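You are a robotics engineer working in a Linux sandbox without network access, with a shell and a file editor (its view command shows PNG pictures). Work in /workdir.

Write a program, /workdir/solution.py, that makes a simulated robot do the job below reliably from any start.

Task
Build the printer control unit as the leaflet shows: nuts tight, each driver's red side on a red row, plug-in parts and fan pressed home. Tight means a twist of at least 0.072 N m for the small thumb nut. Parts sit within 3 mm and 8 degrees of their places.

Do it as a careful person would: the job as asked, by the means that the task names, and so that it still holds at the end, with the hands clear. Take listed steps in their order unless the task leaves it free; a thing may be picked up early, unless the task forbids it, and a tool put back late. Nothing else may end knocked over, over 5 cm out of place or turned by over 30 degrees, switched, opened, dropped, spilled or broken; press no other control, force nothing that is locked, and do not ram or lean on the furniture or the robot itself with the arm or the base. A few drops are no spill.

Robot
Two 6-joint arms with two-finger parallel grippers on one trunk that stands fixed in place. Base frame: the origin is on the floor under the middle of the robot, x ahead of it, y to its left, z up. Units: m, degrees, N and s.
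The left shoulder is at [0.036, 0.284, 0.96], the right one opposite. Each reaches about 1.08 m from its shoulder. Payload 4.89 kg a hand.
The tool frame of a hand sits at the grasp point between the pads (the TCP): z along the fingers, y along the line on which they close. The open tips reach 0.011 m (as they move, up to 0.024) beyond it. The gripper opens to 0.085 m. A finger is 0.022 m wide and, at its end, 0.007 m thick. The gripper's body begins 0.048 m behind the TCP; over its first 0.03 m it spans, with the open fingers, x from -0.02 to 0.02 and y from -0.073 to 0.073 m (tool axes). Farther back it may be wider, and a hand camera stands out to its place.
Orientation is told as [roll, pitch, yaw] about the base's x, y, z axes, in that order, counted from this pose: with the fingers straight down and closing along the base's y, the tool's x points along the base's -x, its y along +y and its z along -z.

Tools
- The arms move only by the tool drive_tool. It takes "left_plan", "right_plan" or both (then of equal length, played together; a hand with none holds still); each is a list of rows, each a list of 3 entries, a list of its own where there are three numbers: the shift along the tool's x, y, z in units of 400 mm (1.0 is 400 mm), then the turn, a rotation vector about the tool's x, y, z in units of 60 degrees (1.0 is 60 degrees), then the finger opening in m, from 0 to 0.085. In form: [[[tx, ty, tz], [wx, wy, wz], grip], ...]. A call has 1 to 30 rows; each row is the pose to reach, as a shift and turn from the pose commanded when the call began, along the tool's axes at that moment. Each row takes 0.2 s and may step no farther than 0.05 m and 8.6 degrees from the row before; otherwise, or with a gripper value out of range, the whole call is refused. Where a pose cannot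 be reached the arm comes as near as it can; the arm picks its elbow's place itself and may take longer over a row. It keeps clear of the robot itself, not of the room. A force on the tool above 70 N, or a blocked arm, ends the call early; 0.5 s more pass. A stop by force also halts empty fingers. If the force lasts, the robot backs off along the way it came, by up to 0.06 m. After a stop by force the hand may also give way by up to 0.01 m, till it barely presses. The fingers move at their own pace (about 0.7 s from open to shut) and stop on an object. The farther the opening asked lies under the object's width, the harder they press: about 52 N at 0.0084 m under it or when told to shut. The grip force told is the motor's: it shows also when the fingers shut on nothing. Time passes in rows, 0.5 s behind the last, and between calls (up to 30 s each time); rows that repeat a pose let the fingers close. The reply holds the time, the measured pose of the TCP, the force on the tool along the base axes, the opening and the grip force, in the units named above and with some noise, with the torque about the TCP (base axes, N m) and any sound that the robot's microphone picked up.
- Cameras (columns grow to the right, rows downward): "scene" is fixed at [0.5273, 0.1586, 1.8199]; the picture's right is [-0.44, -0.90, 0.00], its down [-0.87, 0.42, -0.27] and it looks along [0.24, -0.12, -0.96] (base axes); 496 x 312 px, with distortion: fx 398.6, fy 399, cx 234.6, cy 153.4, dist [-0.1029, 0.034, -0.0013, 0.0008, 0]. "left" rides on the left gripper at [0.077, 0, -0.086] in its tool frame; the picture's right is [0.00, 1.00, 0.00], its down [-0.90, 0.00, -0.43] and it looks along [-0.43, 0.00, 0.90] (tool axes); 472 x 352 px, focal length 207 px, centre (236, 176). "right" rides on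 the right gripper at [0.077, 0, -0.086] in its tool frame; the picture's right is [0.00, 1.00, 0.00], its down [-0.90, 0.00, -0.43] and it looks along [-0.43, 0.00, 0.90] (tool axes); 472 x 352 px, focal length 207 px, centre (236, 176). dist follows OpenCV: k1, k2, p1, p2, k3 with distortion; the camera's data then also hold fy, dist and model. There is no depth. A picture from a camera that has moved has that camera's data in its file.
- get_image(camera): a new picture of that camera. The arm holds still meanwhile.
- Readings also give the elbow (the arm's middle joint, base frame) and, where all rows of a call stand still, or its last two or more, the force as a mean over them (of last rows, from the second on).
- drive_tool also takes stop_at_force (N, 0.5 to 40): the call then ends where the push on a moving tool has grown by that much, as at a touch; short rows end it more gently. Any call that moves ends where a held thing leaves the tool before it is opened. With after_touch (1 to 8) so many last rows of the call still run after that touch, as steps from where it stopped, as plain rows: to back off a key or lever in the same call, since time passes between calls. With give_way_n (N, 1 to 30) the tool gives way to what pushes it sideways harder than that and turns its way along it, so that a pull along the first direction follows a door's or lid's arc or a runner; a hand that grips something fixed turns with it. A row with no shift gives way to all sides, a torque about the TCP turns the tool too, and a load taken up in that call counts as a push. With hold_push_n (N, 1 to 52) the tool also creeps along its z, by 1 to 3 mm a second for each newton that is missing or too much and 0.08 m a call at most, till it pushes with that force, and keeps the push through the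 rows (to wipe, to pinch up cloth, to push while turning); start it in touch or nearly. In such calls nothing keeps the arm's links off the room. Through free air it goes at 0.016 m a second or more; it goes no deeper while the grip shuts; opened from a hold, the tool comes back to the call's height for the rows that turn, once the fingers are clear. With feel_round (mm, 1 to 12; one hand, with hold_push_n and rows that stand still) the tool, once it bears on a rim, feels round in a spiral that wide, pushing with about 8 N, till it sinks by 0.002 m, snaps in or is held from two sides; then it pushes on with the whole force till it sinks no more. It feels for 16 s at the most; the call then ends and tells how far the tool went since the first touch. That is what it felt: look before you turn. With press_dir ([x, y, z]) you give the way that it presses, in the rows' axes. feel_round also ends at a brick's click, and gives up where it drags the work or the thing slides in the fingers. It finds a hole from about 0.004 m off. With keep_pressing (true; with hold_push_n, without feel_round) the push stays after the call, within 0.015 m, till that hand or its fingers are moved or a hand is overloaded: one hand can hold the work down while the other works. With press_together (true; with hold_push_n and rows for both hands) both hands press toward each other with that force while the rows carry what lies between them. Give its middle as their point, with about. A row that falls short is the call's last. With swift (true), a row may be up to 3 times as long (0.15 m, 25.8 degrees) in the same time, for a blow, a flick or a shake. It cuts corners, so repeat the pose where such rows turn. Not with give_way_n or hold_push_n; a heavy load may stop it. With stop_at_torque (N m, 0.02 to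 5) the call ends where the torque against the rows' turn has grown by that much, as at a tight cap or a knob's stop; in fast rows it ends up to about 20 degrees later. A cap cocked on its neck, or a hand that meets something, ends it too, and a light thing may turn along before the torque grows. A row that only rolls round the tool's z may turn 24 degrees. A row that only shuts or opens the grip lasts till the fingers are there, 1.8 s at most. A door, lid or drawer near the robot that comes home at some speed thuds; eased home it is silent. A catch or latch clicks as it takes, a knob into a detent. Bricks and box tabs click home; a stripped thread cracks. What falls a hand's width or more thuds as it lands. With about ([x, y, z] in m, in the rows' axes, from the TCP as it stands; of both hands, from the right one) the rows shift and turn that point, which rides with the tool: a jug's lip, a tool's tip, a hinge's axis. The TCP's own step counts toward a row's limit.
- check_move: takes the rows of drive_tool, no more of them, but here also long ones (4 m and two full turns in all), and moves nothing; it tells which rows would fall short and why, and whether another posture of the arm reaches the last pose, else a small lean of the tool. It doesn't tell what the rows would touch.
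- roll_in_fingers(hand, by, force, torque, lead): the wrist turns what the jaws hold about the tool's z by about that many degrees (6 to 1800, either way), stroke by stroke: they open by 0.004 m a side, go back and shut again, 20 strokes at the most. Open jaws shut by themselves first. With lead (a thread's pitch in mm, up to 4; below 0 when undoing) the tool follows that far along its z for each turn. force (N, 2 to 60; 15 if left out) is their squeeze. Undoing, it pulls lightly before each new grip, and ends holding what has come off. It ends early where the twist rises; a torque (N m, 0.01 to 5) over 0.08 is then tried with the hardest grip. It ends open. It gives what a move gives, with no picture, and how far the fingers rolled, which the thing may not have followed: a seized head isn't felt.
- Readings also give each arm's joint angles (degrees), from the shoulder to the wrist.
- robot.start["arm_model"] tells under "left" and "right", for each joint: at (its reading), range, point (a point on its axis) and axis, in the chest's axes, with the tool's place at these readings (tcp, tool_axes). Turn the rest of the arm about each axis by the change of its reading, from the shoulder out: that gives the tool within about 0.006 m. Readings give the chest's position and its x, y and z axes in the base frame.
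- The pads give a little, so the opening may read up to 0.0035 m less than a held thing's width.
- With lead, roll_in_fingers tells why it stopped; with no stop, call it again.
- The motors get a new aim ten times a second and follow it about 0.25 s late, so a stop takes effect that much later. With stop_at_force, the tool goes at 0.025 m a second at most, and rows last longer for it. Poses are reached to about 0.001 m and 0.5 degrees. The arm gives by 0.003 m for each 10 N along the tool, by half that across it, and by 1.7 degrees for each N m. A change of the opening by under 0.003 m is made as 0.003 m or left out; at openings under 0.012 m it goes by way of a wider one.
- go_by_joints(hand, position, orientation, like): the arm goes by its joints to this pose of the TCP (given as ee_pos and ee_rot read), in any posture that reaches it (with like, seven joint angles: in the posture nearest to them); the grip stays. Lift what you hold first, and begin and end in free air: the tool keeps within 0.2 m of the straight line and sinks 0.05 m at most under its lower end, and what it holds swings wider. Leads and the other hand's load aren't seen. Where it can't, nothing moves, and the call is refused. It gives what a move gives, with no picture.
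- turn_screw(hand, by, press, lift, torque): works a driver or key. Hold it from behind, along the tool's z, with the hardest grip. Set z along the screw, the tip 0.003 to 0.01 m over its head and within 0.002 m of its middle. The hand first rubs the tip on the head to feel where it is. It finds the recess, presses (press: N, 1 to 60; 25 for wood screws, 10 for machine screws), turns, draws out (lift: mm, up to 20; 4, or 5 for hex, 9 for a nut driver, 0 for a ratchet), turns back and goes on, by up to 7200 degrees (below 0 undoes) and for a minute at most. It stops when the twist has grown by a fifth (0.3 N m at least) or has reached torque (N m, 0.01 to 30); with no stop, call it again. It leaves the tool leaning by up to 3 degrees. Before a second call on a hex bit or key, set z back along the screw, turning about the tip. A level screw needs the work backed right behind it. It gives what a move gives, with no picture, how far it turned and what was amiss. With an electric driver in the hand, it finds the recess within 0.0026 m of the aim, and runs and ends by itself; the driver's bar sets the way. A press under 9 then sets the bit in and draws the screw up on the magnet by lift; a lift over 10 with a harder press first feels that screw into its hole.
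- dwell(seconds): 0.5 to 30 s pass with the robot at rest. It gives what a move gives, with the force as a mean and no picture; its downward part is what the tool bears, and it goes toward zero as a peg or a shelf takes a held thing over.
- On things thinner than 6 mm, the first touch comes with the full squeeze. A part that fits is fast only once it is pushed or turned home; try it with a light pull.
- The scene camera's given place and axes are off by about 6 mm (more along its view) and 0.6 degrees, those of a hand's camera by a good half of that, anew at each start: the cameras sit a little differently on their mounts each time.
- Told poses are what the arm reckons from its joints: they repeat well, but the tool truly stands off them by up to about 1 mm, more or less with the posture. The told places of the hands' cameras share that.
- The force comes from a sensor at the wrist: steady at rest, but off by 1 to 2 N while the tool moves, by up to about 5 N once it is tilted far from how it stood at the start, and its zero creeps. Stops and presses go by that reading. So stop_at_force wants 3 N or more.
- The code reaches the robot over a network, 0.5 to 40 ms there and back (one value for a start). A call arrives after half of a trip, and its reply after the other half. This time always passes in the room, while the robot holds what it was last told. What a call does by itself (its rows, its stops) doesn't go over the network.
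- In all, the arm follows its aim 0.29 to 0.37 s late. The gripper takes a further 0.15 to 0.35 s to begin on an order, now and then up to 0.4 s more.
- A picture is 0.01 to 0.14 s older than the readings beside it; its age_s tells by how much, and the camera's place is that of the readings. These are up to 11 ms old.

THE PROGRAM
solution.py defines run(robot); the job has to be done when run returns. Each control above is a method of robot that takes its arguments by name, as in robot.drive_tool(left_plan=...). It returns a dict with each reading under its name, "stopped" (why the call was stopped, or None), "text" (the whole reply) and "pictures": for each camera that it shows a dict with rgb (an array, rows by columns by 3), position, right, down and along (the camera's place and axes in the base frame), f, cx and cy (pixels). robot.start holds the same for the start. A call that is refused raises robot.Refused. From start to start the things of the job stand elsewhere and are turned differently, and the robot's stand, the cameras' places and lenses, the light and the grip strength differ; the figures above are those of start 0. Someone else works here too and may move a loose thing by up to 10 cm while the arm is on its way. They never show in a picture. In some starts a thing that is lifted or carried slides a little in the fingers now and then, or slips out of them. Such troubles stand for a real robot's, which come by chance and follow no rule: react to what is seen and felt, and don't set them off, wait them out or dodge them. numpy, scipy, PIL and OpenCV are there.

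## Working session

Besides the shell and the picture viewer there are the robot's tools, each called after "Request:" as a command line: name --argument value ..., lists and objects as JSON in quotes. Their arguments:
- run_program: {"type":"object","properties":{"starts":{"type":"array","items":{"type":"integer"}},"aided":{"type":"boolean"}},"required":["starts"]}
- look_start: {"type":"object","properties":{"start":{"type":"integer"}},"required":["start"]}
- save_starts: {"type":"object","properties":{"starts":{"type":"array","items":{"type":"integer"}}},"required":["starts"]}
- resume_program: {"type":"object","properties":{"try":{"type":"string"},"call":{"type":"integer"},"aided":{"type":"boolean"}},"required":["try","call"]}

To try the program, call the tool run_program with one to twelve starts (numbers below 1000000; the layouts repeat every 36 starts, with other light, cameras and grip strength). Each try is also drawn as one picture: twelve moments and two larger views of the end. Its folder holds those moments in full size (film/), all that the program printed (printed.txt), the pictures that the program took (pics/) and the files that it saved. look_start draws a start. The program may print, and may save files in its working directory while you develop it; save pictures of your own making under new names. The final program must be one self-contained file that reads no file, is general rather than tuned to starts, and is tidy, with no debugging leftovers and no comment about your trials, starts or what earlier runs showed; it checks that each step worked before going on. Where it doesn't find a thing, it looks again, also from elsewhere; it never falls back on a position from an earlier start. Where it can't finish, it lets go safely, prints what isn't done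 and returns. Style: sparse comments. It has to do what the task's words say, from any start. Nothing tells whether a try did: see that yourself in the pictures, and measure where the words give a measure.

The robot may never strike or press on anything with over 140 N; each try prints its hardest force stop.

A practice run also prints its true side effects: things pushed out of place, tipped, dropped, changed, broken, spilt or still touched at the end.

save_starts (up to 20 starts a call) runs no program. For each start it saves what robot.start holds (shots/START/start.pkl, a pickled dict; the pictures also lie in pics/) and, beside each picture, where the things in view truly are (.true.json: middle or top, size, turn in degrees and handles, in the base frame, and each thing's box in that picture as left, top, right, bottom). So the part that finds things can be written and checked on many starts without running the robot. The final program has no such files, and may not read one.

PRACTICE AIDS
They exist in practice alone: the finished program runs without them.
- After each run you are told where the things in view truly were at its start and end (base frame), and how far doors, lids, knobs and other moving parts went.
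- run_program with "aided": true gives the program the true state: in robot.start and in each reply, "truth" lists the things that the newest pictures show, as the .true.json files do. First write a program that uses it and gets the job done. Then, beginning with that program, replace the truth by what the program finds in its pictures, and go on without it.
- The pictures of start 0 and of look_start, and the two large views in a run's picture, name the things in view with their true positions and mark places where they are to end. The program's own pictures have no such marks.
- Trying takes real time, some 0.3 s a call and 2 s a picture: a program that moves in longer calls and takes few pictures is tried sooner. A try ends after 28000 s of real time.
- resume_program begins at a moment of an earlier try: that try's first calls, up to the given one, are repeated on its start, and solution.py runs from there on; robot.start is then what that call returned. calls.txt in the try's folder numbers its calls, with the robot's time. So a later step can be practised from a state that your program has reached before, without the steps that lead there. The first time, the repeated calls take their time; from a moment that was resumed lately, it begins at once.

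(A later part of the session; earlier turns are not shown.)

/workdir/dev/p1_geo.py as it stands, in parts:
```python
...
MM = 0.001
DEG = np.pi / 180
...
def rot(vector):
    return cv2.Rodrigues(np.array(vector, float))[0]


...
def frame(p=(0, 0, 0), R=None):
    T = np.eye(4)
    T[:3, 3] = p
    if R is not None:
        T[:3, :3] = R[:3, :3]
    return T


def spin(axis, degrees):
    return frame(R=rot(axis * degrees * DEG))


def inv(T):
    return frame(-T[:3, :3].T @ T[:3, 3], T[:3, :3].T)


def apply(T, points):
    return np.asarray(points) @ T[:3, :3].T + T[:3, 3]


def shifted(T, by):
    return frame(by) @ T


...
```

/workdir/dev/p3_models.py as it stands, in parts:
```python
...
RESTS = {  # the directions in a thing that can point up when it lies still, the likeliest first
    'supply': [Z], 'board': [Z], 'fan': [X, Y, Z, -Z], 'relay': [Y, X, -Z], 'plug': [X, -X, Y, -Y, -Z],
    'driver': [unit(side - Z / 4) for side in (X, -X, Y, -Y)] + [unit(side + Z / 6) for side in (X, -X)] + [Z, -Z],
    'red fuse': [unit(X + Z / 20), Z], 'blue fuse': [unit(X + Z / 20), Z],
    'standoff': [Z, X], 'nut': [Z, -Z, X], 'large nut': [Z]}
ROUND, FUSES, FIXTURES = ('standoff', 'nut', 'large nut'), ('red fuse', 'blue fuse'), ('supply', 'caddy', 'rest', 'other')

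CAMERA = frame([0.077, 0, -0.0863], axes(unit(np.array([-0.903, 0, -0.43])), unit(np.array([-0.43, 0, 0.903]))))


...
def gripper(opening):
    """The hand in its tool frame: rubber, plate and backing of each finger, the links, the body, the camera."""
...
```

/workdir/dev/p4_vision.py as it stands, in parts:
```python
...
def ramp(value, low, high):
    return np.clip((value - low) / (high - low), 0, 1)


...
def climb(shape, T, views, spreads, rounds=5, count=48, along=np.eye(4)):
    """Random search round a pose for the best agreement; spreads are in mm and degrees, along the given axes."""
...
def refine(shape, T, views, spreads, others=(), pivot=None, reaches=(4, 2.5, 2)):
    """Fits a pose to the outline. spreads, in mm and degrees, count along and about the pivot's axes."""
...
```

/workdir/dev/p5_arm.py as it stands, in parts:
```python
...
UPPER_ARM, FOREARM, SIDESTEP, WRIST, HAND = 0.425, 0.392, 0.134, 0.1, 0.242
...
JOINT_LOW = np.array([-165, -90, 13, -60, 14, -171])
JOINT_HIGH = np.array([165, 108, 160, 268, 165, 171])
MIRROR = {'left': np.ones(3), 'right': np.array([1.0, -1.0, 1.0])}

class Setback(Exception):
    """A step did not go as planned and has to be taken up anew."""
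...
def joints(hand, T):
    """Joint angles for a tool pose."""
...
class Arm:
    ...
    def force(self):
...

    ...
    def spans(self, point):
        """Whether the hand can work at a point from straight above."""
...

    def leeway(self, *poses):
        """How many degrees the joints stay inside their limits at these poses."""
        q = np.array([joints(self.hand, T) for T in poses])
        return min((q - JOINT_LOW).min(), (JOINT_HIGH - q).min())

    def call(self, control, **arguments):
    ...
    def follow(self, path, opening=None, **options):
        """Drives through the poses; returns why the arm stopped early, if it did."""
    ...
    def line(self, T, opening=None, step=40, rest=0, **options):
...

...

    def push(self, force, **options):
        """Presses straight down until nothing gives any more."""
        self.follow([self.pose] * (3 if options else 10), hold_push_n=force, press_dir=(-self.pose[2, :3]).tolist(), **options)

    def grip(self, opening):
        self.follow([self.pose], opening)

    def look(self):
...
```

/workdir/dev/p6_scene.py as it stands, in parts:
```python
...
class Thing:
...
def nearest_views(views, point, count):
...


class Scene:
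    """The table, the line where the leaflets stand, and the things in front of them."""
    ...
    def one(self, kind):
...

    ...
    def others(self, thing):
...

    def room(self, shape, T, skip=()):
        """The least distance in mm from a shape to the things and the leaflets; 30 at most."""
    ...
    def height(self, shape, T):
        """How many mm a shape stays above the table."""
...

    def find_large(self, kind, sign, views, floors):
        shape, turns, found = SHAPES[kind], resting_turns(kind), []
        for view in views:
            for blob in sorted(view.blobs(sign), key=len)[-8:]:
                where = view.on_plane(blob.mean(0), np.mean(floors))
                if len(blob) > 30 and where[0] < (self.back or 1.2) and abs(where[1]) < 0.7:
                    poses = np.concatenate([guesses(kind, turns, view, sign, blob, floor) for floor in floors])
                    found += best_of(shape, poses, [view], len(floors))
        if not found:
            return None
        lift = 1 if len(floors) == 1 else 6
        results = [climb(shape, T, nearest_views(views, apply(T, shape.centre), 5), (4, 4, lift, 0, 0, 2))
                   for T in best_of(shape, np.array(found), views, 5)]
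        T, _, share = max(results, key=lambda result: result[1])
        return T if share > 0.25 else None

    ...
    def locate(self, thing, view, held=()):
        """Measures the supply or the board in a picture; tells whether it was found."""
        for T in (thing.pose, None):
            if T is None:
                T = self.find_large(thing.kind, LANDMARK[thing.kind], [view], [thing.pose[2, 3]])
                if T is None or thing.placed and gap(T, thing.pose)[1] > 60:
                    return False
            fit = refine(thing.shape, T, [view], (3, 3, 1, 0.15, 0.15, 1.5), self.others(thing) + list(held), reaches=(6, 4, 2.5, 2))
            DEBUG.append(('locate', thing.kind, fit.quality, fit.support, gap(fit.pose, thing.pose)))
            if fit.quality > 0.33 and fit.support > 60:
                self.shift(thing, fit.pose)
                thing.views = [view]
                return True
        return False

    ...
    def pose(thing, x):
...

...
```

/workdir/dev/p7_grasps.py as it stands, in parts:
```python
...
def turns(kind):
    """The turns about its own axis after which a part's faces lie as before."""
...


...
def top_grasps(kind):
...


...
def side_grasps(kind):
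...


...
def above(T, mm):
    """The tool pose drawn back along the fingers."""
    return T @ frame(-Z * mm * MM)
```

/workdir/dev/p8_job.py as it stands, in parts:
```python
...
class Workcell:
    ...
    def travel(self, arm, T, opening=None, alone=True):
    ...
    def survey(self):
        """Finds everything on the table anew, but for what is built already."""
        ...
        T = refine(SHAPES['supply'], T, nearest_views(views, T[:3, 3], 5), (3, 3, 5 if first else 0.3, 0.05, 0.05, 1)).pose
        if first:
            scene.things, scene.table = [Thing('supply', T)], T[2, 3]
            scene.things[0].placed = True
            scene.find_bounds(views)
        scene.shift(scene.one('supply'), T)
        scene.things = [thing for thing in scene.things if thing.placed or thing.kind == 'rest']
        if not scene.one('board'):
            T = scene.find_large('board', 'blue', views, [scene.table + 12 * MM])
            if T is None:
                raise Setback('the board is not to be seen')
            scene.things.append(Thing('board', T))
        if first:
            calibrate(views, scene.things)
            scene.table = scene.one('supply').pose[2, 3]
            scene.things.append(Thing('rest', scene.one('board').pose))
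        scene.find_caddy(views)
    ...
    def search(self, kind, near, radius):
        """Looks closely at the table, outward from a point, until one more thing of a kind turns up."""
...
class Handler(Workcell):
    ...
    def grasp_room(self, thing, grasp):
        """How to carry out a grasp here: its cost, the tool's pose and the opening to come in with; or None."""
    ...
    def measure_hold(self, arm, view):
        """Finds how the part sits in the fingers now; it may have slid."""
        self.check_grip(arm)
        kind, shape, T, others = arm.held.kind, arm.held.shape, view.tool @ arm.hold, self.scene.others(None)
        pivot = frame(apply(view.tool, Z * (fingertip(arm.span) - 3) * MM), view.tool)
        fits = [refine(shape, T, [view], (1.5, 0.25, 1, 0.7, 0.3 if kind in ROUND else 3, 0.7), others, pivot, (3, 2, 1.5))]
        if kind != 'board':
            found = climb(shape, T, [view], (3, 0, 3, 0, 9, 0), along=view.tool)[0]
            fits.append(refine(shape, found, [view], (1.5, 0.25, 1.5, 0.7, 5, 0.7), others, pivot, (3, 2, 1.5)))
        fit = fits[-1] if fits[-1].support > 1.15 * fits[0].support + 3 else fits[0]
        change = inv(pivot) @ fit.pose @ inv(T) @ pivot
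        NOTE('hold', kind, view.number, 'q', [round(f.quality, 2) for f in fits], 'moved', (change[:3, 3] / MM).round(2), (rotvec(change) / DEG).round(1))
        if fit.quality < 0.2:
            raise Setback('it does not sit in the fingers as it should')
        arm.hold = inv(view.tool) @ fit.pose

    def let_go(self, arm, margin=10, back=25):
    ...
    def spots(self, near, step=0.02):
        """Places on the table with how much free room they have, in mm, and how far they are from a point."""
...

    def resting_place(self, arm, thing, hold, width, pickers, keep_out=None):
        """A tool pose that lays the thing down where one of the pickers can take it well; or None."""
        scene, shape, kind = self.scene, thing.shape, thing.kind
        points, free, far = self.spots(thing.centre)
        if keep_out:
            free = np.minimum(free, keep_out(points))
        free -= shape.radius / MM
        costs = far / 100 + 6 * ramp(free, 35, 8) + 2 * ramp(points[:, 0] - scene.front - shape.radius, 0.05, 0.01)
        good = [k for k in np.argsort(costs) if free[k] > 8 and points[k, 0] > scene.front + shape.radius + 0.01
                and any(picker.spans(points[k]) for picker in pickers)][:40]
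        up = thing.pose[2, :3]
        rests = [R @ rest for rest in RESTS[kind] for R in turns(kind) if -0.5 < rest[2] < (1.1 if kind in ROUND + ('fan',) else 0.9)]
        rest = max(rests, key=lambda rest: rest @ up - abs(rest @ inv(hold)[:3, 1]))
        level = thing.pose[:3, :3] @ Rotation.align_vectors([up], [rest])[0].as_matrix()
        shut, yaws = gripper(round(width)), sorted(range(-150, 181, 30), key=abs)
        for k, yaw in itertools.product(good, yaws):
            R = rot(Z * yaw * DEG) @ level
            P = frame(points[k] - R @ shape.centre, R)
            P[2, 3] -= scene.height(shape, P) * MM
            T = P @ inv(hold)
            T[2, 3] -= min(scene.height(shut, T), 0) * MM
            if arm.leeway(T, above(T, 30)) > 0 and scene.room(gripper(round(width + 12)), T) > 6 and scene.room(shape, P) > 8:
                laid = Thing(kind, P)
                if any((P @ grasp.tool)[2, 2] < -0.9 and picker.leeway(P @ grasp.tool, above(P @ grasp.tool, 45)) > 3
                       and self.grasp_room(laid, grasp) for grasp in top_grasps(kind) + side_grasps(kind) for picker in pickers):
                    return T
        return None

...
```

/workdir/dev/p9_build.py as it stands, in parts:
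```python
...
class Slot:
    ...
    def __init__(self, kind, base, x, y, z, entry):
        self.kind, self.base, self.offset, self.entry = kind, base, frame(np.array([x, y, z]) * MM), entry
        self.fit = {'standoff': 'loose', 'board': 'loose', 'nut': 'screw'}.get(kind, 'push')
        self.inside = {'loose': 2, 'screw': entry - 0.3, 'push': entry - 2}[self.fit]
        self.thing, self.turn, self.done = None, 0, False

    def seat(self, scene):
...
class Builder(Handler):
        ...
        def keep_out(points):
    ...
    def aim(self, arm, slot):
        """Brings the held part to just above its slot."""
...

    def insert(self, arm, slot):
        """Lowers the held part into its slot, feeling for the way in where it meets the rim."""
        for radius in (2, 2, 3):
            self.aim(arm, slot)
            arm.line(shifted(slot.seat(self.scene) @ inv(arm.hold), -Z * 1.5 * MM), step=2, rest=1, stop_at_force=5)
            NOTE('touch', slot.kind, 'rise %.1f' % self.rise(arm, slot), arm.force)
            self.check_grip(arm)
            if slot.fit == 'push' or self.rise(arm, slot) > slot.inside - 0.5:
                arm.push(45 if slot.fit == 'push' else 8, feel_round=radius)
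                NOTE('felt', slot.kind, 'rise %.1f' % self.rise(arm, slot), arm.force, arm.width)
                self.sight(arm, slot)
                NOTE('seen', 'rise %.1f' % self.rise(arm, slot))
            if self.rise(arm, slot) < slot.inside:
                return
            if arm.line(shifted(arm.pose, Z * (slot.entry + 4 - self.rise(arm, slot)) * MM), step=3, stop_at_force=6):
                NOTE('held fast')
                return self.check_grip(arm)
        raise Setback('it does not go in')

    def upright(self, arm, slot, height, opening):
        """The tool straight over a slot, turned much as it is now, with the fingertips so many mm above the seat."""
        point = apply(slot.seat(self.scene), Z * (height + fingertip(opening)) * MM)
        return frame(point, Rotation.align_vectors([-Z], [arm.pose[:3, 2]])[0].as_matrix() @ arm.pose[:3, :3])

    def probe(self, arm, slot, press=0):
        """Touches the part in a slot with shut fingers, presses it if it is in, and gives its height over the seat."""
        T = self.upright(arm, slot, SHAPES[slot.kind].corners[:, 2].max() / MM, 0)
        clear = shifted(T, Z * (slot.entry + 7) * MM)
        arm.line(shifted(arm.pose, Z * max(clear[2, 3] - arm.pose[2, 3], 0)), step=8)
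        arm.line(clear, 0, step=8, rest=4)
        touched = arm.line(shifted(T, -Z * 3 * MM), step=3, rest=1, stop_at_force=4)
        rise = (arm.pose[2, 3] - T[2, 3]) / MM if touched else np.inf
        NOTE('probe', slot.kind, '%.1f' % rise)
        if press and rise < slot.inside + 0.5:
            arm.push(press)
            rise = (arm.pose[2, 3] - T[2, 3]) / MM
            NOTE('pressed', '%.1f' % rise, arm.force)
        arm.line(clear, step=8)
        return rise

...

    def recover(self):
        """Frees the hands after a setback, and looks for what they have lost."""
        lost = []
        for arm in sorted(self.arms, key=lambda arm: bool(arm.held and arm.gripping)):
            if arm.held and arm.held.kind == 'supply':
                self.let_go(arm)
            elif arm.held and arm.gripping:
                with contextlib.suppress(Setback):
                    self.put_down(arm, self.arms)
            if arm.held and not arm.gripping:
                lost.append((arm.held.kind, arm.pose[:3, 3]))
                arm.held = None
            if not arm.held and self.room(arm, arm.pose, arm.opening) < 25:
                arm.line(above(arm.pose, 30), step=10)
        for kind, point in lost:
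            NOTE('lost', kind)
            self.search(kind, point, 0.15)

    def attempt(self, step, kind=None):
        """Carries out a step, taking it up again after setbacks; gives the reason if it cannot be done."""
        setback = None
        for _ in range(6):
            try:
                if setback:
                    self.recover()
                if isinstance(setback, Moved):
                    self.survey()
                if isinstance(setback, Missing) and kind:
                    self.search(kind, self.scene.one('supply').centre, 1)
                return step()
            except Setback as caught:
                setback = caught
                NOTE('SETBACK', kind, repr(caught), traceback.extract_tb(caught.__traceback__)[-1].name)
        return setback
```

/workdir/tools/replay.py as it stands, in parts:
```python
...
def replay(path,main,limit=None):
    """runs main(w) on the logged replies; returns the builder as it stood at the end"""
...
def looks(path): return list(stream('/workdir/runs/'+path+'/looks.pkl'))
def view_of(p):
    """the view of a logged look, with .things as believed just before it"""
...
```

View /workdir/v/a.png

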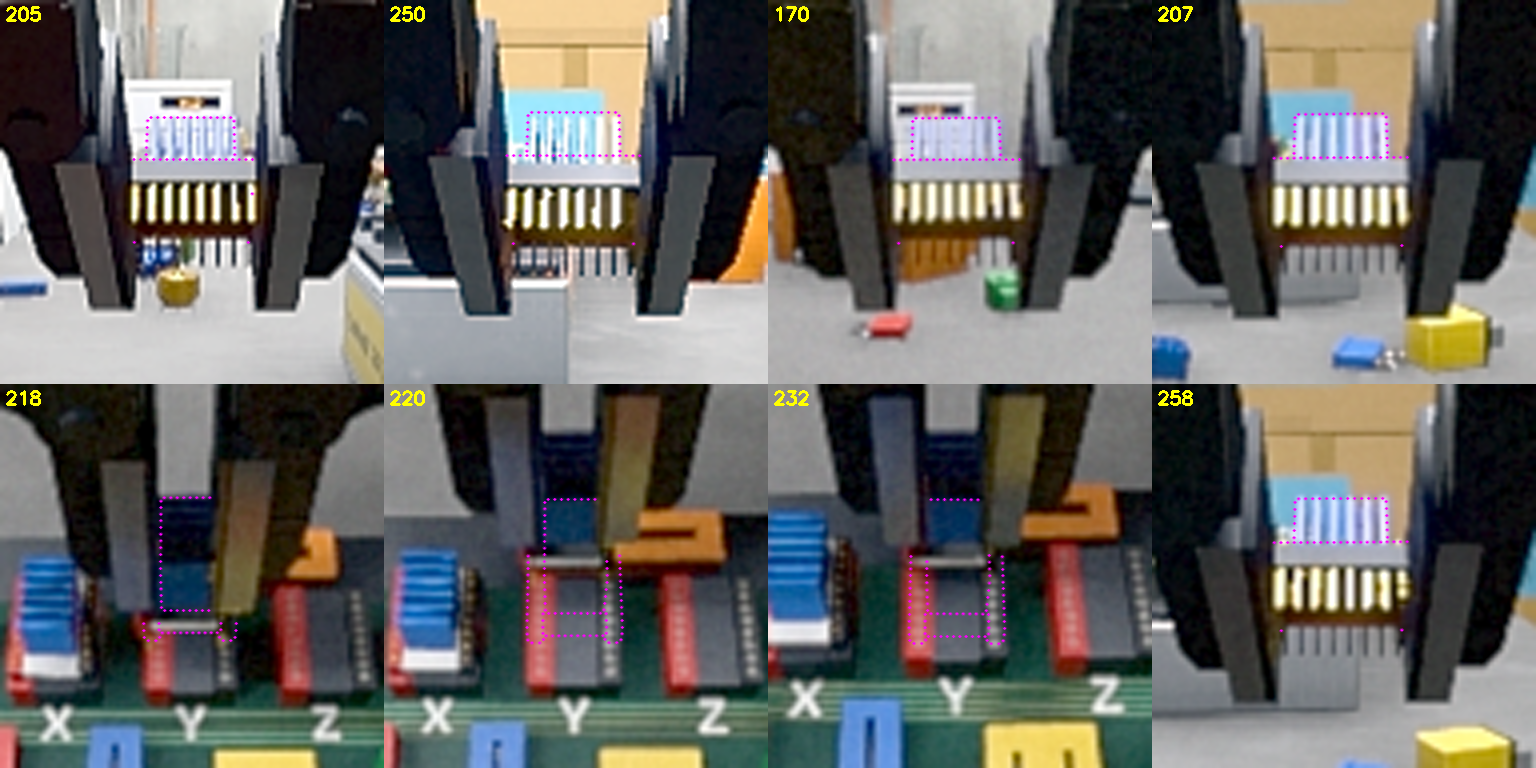

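```bash
cd /workdir; python3 - <<'EOF'
p='dev/p5_arm.py'; s=open(p).read()
a=s.index("    def push("); b=s.index("    def grip(")
s=s[:a]+'''    def push(self, force, **options):
        """Presses straight down until nothing gives any more, and eases off again."""
        reply = self.follow([self.pose] * (3 if options else 9), hold_push_n=force, press_dir=(-self.pose[2, :3]).tolist(), **options)
        if not reply and self.force[2] > 4:
            self.line(shifted(self.pose, Z * (self.force[2] - 2) * YIELD), step=5)

'''+s[b:]
s=s.replace("MIRROR = {","YIELD = 0.3 * MM\nMIRROR = {")
s=s.replace('''        """How many degrees the joints stay inside their limits at these poses."""
        q = np.array([joints(self.hand, T) for T in poses])
        return min((q - JOINT_LOW).min(), (JOINT_HIGH - q).min())
''','''        """How many degrees the joints stay inside their limits at these poses; negative where the wrist hangs low."""
        q = np.array([joints(self.hand, T) for T in poses])
        wrist = WRIST * np.sin(q @ (0, DEG, DEG, -DEG, 0, 0)) - HAND * np.array([T[2, 2] for T in poses])
        return min((q - JOINT_LOW).min(), (JOINT_HIGH - q).min(), (wrist.min() - 0.125) / MM)
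''')
open(p,'w').write(s)

p='dev/p8_job.py'; s=open(p).read()
a=s.index("        if kind != 'board':\n            found = climb"); b=s.index("        change = inv(pivot)")
s=s[:a]+'''        for x, z, pitch in ((3, 0, 0), (-3, 0, 0), (0, 3, 0), (0, 0, 8), (0, 0, -8)):
            slid = pivot @ frame(np.array([x, 0, z]) * MM) @ spin(Y, pitch) @ inv(pivot) @ T
            fits.append(refine(shape, slid, [view], (1.5, 0.25, 1.5, 0.7, 4, 0.7), others, pivot, (3, 2, 1.5)))
        fit = max(fits, key=lambda fit: fit.quality + 0.13 * (fit is fits[0]))
'''+s[b:]
s=s.replace("if fit.quality < 0.2:","if fit.quality < 0.15:")
a=s.index("    def resting_place(")
s=s[:a]+'''    def resting_place(self, arm, thing, hold, width, pickers=(), keep_out=None):
        """A tool pose that lays the thing down where one of the pickers can take it well; or None.

        Without pickers the thing goes down just as it is held, wherever there is room.
        """
        scene, shape, kind = self.scene, thing.shape, thing.kind
        points, free, far = self.spots(thing.centre)
        if keep_out:
            free = np.minimum(free, keep_out(points))
        free -= min(shape.radius / MM, 55)
        costs = far / 100 + 6 * ramp(free, 35, 8) + 3 * ramp(points[:, 0] - scene.front - shape.radius, 0.06, 0.01)
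        good = [k for k in np.argsort(costs) if free[k] > 8 and points[k, 0] > scene.front + min(shape.radius, 0.05) + 0.01
                and any(picker.spans(points[k]) for picker in pickers or [arm])][:40]
        level, up = thing.pose[:3, :3], thing.pose[2, :3]
        if pickers:
            rests = [R @ rest for rest in RESTS[kind] for R in turns(kind) if -0.5 < rest[2] and (rest[2] < 0.9 or kind in STANDING)]
            rest = max(rests, key=lambda rest: rest @ up - abs(rest @ inv(hold)[:3, 1]))
            level = level @ Rotation.align_vectors([up], [rest])[0].as_matrix()
        shut, yaws = gripper(round(width)), sorted(range(-150, 181, 30), key=abs)
        for k, yaw in itertools.product(good, yaws):
            R = rot(Z * yaw * DEG) @ level
            P = frame(points[k] - R @ shape.centre, R)
            P[2, 3] -= scene.height(shape, P) * MM
            T = P @ inv(hold)
            T[2, 3] -= min(scene.height(shut, T), 0) * MM
            if (T[2, 2] < -0.55 and arm.leeway(T, above(T, 30)) > 0 and scene.room(gripper(round(width + 12)), T) > 6
                    and scene.room(shape, P) > 8 and (not pickers or self.takeable(Thing(kind, P), pickers))):
                return T
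        return None

    def takeable(self, thing, pickers):
        return any(T[2, 2] < -0.9 and picker.leeway(T, above(T, 45)) > 3 and self.grasp_room(thing, grasp)
                   for grasp in top_grasps(thing.kind) + side_grasps(thing.kind)
                   for T in [thing.pose @ grasp.tool] for picker in pickers)

    def put_down(self, arm, pickers, keep_out=None):
        arm.held.pose = arm.pose @ arm.hold
        for wanted in (pickers, ()):
            T = self.resting_place(arm, arm.held, arm.hold, arm.span, wanted, keep_out)
            if T is not None:
                self.travel(arm, shifted(T, Z * 15 * MM))
                self.check_grip(arm)
                return self.set_free(arm, 20)
        raise Setback('there is no place to put it down')

    def set_free(self, arm, depth):
        """Lowers the held thing until it touches, and lets it go."""
        if arm.line(shifted(arm.pose, -Z * depth * MM), step=4, rest=1, stop_at_force=4):
            arm.line(shifted(arm.pose, Z * 0.6 * MM))
        return self.let_go(arm)
'''
s=s.replace("scene.find_large('board', 'blue', views, [scene.table + 12 * MM])","scene.find_large('board', 'blue', views, scene.table + np.array([12] if first else [0, 12, 30, 50]) * MM)")
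open(p,'w').write(s)

p='dev/p3_models.py'; s=open(p).read()
s=s.replace("\nCAMERA =","STANDING = ROUND + ('board', 'fan')\n\nCAMERA =")
open(p,'w').write(s)

p='dev/p6_scene.py'; s=open(p).read()
s=s.replace('''        lift = 1 if len(floors) == 1 else 6
        results = [climb(shape, T, nearest_views(views, apply(T, shape.centre), 5), (4, 4, lift, 0, 0, 2))
''','''        lift, lean = (1, 0) if len(floors) == 1 else (6, 5 * (kind == 'board'))
        results = [climb(shape, T, nearest_views(views, apply(T, shape.centre), 5), (4, 4, lift, lean, lean, 2), 5 + lean)
''')
s=s.replace('''            fit = refine(thing.shape, T, [view], (3, 3, 1, 0.15, 0.15, 1.5), self.others(thing) + list(held), reaches=(6, 4, 2.5, 2))
''','''            lean = 0.15 if thing.placed else 1
            fit = refine(thing.shape, T, [view], (3, 3, 1, lean, lean, 1.5), self.others(thing) + list(held), reaches=(6, 4, 2.5, 2))
''')
open(p,'w').write(s)

p='dev/p9_build.py'; s=open(p).read()
a=s.index("    def insert(self"); b=s.index("    def upright(")
s=s[:a]+'''    def insert(self, arm, slot):
        """Lowers the held part into its slot, feeling for the way in where it meets the rim."""
        def entered():
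            self.check_grip(arm)
            rise = self.rise(arm, slot)
            NOTE('  rise %.1f' % rise, 'lateral', (apply(inv(slot.seat(self.scene)), (arm.pose @ arm.hold)[:3, 3])[:2] / MM).round(1), arm.force, arm.width)
            return rise < slot.inside or slot.fit == 'push' and rise < min(touch - 1.1, slot.entry - 0.5)

        for radius in (2, 3, 4):
            self.aim(arm, slot)
            arm.line(shifted(slot.seat(self.scene) @ inv(arm.hold), -Z * 1.5 * MM), step=2, rest=1, stop_at_force=5)
            touch = self.rise(arm, slot)
            NOTE('touch', slot.kind, 'rise %.1f' % touch)
            if slot.fit == 'push' and touch < slot.entry + 2:
                arm.push(20)
            if not entered():
                arm.push(20 if slot.fit == 'push' else 8, feel_round=radius)
            if entered():
                return
            if arm.line(shifted(arm.pose, Z * (slot.entry + 4 - self.rise(arm, slot)) * MM), step=3, stop_at_force=6):
                NOTE('held fast')
                return self.check_grip(arm)
        raise Setback('it does not go in')

'''+s[b:]
s=s.replace("self.inside = {'loose': 2, 'screw': entry - 0.3, 'push': entry - 2}[self.fit]","self.inside = {'loose': 2, 'screw': entry - 0.7, 'push': entry - 3.3}[self.fit]")
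s=s.replace("if press and rise < slot.inside + 0.5:","if press and rise < slot.entry - 1.2:")
a=s.index("    def recover(self):"); b=s.index("    def attempt(")
s=s[:a]+'''    def recover(self):
        """Frees the hands after a setback, and looks for what they have lost."""
        lost = []
        for arm in sorted(self.arms, key=lambda arm: bool(arm.held and arm.gripping)):
            if arm.held and arm.held.kind == 'supply':
                self.let_go(arm)
            elif arm.held and arm.gripping:
                with contextlib.suppress(Setback):
                    self.put_down(arm, self.arms)
            if arm.held and arm.gripping:
                self.set_free(arm, self.scene.height(arm.held.shape, arm.pose @ arm.hold) + 5)
            elif arm.held:
                lost.append((arm.held.kind, arm.pose[:3, 3]))
                arm.held = None
            if self.room(arm, arm.pose, arm.opening) < 25:
                arm.line(above(arm.pose, 30), step=10)
        for kind, point in lost:
            NOTE('lost', kind)
            if kind != 'board':
                self.search(kind, point, 0.15)
        if self.scene.sides and not self.scene.one('board'):
            self.survey()

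'''+s[b:]
open(p,'w').write(s)
EOF
cat > /tmp/t18.py <<'EOF'
exec(open('/workdir/tools/replay.py').read())
class W(Handler):
    def __init__(s): s.scene=Scene()
    def check_grip(s,a): pass
def NOTE(*a): print(*a)
w=W()
for path in sys.argv[1:]:
    for p in looks(path):
        if p['held'] and p['held'] not in('standoff',):
            v=view_of(p); w.scene.things=v.things; v.arm.span=v.arm.width+0.2; t=time.time()
            try: w.measure_hold(v.arm,v)
            except Setback as e: print(e)
print(time.time()-t)
EOF
python3 /tmp/t18.py 016_start2 016_start3 016_start11 | grep -v board
```

```text
hold driver 205 q [0.38, 0.34, 0.32, 0.36, 0.29, 0.31] moved [-0.02 -0.02 -0.02] [ 0.  -0.7  0. ]
hold driver 215 q [0.64, 0.37, 0.63, 0.34, 0.6, 0.63] moved [-0.85  0.02 -0.29] [-0. -0.  0.]
hold driver 220 q [0.63, 0.42, 0.61, 0.42, 0.58, 0.62] moved [ 0.02  0.01 -0.04] [-0.  0.  0.]
hold driver 225 q [0.65, 0.44, 0.61, 0.45, 0.58, 0.62] moved [ 0.02 -0.   -0.02] [ 0.  0. -0.]
hold driver 232 q [0.65, 0.38, 0.63, 0.6, 0.62, 0.63] moved [-0.01  0.02 -0.03] [-0.  0.  0.]
hold driver 250 q [0.27, 0.3, 0.3, 0.25, 0.19, 0.39] moved [ 0.7  -0.08  0.19] [-0.1 -0.1  0.2]
hold driver 170 q [0.43, 0.37, 0.4, 0.33, 0.28, 0.42] moved [ 0.08  0.   -0.03] [ 0.  -1.1 -0. ]
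hold driver 179 q [0.47, 0.18, 0.46, 0.19, 0.46, 0.47] moved [-0.37  0.02 -0.13] [-0. -0.  0.]
hold driver 181 q [0.49, 0.13, 0.46, 0.42, 0.47, 0.47] moved [ 0.05  0.01 -0.09] [-0.   0.1  0. ]
hold driver 188 q [0.55, 0.15, 0.51, 0.48, 0.51, 0.52] moved [ 0.04  0.01 -0.08] [-0.   0.1  0. ]
hold driver 207 q [0.37, 0.31, 0.26, 0.35, 0.22, 0.32] moved [ 0.4 -0.   0.1] [ 0. -1.  0.]
hold driver 218 q [0.34, 0.21, 0.33, 0.21, 0.36, 0.33] moved [-0.4   0.03 -0.16] [ 0. -0.  0.]
hold driver 220 q [0.23, 0.22, 0.22, 0.24, 0.24, 0.23] moved [ 0.02  0.08 -0.04] [-0.1  0.2  0.2]
hold driver 225 q [0.26, 0.24, 0.17, 0.3, 0.24, 0.3] moved [ 0.13  0.06 -0.01] [-0.1  0.1  0.1]
hold driver 232 q [0.12, 0.06, 0.02, 0.13, 0.12, 0.13] moved [ 0.  0. -0.] [-0.  0.  0.]
it does not sit in the fingers as it should
hold driver 258 q [0.36, 0.32, 0.26, 0.33, 0.24, 0.41] moved [ 0.28 -0.02  0.04] [ 0.  -1.5  0. ]
hold driver 226 q [0.59, 0.41, 0.56, 0.38, 0.48, 0.51] moved [0.25 0.02 0.07] [ 0.  -0.1 -0. ]
hold driver 235 q [0.27, 0.15, 0.27, 0.27, 0.26, 0.28] moved [-0.41  0.01 -0.06] [ 0.  -0.1  0. ]
hold driver 240 q [0.37, 0.21, 0.37, 0.36, 0.35, 0.37] moved [-0.09  0.04  0.02] [ 0.  -0.1  0.1]
hold driver 246 q [0.39, 0.18, 0.17, 0.34, 0.36, 0.4] moved [ 0.04 -0.01  0.06] [-0. -0.  0.]
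hold driver 264 q [0.45, 0.28, 0.11, 0.44, 0.29, 0.48] moved [ 0.43 -0.05 -0.01] [-0.  -2.1  0.1]
hold driver 275 q [0.12, 0.15, 0.04, 0.13, 0.12, 0.15] moved [0.78 0.01 0.31] [-0. -0.  0.]
it does not sit in the fingers as it should
hold driver 279 q [0.08, 0.08, 0.04, 0.09, 0.08, 0.07] moved [0.69 0.02 0.2 ] [-0.   0.7  0. ]
it does not sit in the fingers as it should
hold driver 287 q [0.44, 0.47, 0.16, 0.42, 0.35, 0.42] moved [0.61 0.01 0.14] [-0. -1.  0.]
hold driver 296 q [0.31, 0.1, 0.32, 0.32, 0.28, 0.34] moved [-0.4   0.   -0.03] [ 0.  -0.2 -0. ]
hold driver 301 q [0.36, 0.15, 0.37, 0.38, 0.33, 0.39] moved [-0.09  0.02  0.03] [-0.  -0.1  0. ]
hold driver 308 q [0.54, 0.15, 0.52, 0.15, 0.52, 0.52] moved [-0.1   0.02  0.05] [-0.  -0.1  0. ]
0.0464327335357666
```

```bash
cd /workdir && ls && ls dev runs tools && wc -l dev/*.py && cat tools/build.sh
```

```text
__pycache__
dev
pics
runs
shots
solution.py
start0
tools
v
dev:
base0.py
base1.py
cp.py
debug.py
e1.py
e2.py
e3.py
e4.py
e5.py
fitparts.py
g1.py
g2.py
g3.py
g4.py
g5.py
p1_geo.py
p2_shape.py
p3_models.py
p4_vision.py
p5_arm.py
p6_scene.py
p7_grasps.py
p8_job.py
p9_build.py

runs:
003_start14
004_start0
005_start0
006_start0
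007_start0
008_start0
008_start1
008_start10
008_start11
008_start2
008_start3
008_start4
008_start5
008_start6
008_start7
008_start8
008_start9
009_start0
009_start2
009_start4
009_start5
010_start0
011_start0
011_start1
012_start0
012_start2
012_start3
012_start7
013_start0
013_start2
013_start3
013_start7
014_start0
015_start11
015_start2
015_start3
015_start7
016_start11
016_start2
016_start3
016_start7

tools:
build.sh
dims.py
lib.py
replay.py
sheet.py
truth.py
zoom.py
    39 dev/base0.py
    86 dev/base1.py
     1 dev/cp.py
    67 dev/debug.py
    13 dev/e1.py
    30 dev/e2.py
    37 dev/e3.py
    41 dev/e4.py
    20 dev/e5.py
    61 dev/fitparts.py
    17 dev/g1.py
    17 dev/g2.py
    18 dev/g3.py
    18 dev/g4.py
    15 dev/g5.py
    79 dev/p1_geo.py
   146 dev/p2_shape.py
   141 dev/p3_models.py
   263 dev/p4_vision.py
   142 dev/p5_arm.py
   334 dev/p6_scene.py
    79 dev/p7_grasps.py
   408 dev/p8_job.py
   328 dev/p9_build.py
  2400 total
#!/bin/bash
cd /workdir; cat dev/p[1-9]_*.py > solution.py; for f in "$@"; do cat dev/$f.py >> solution.py; done; python3 -m py_compile solution.py && wc -l solution.py
```

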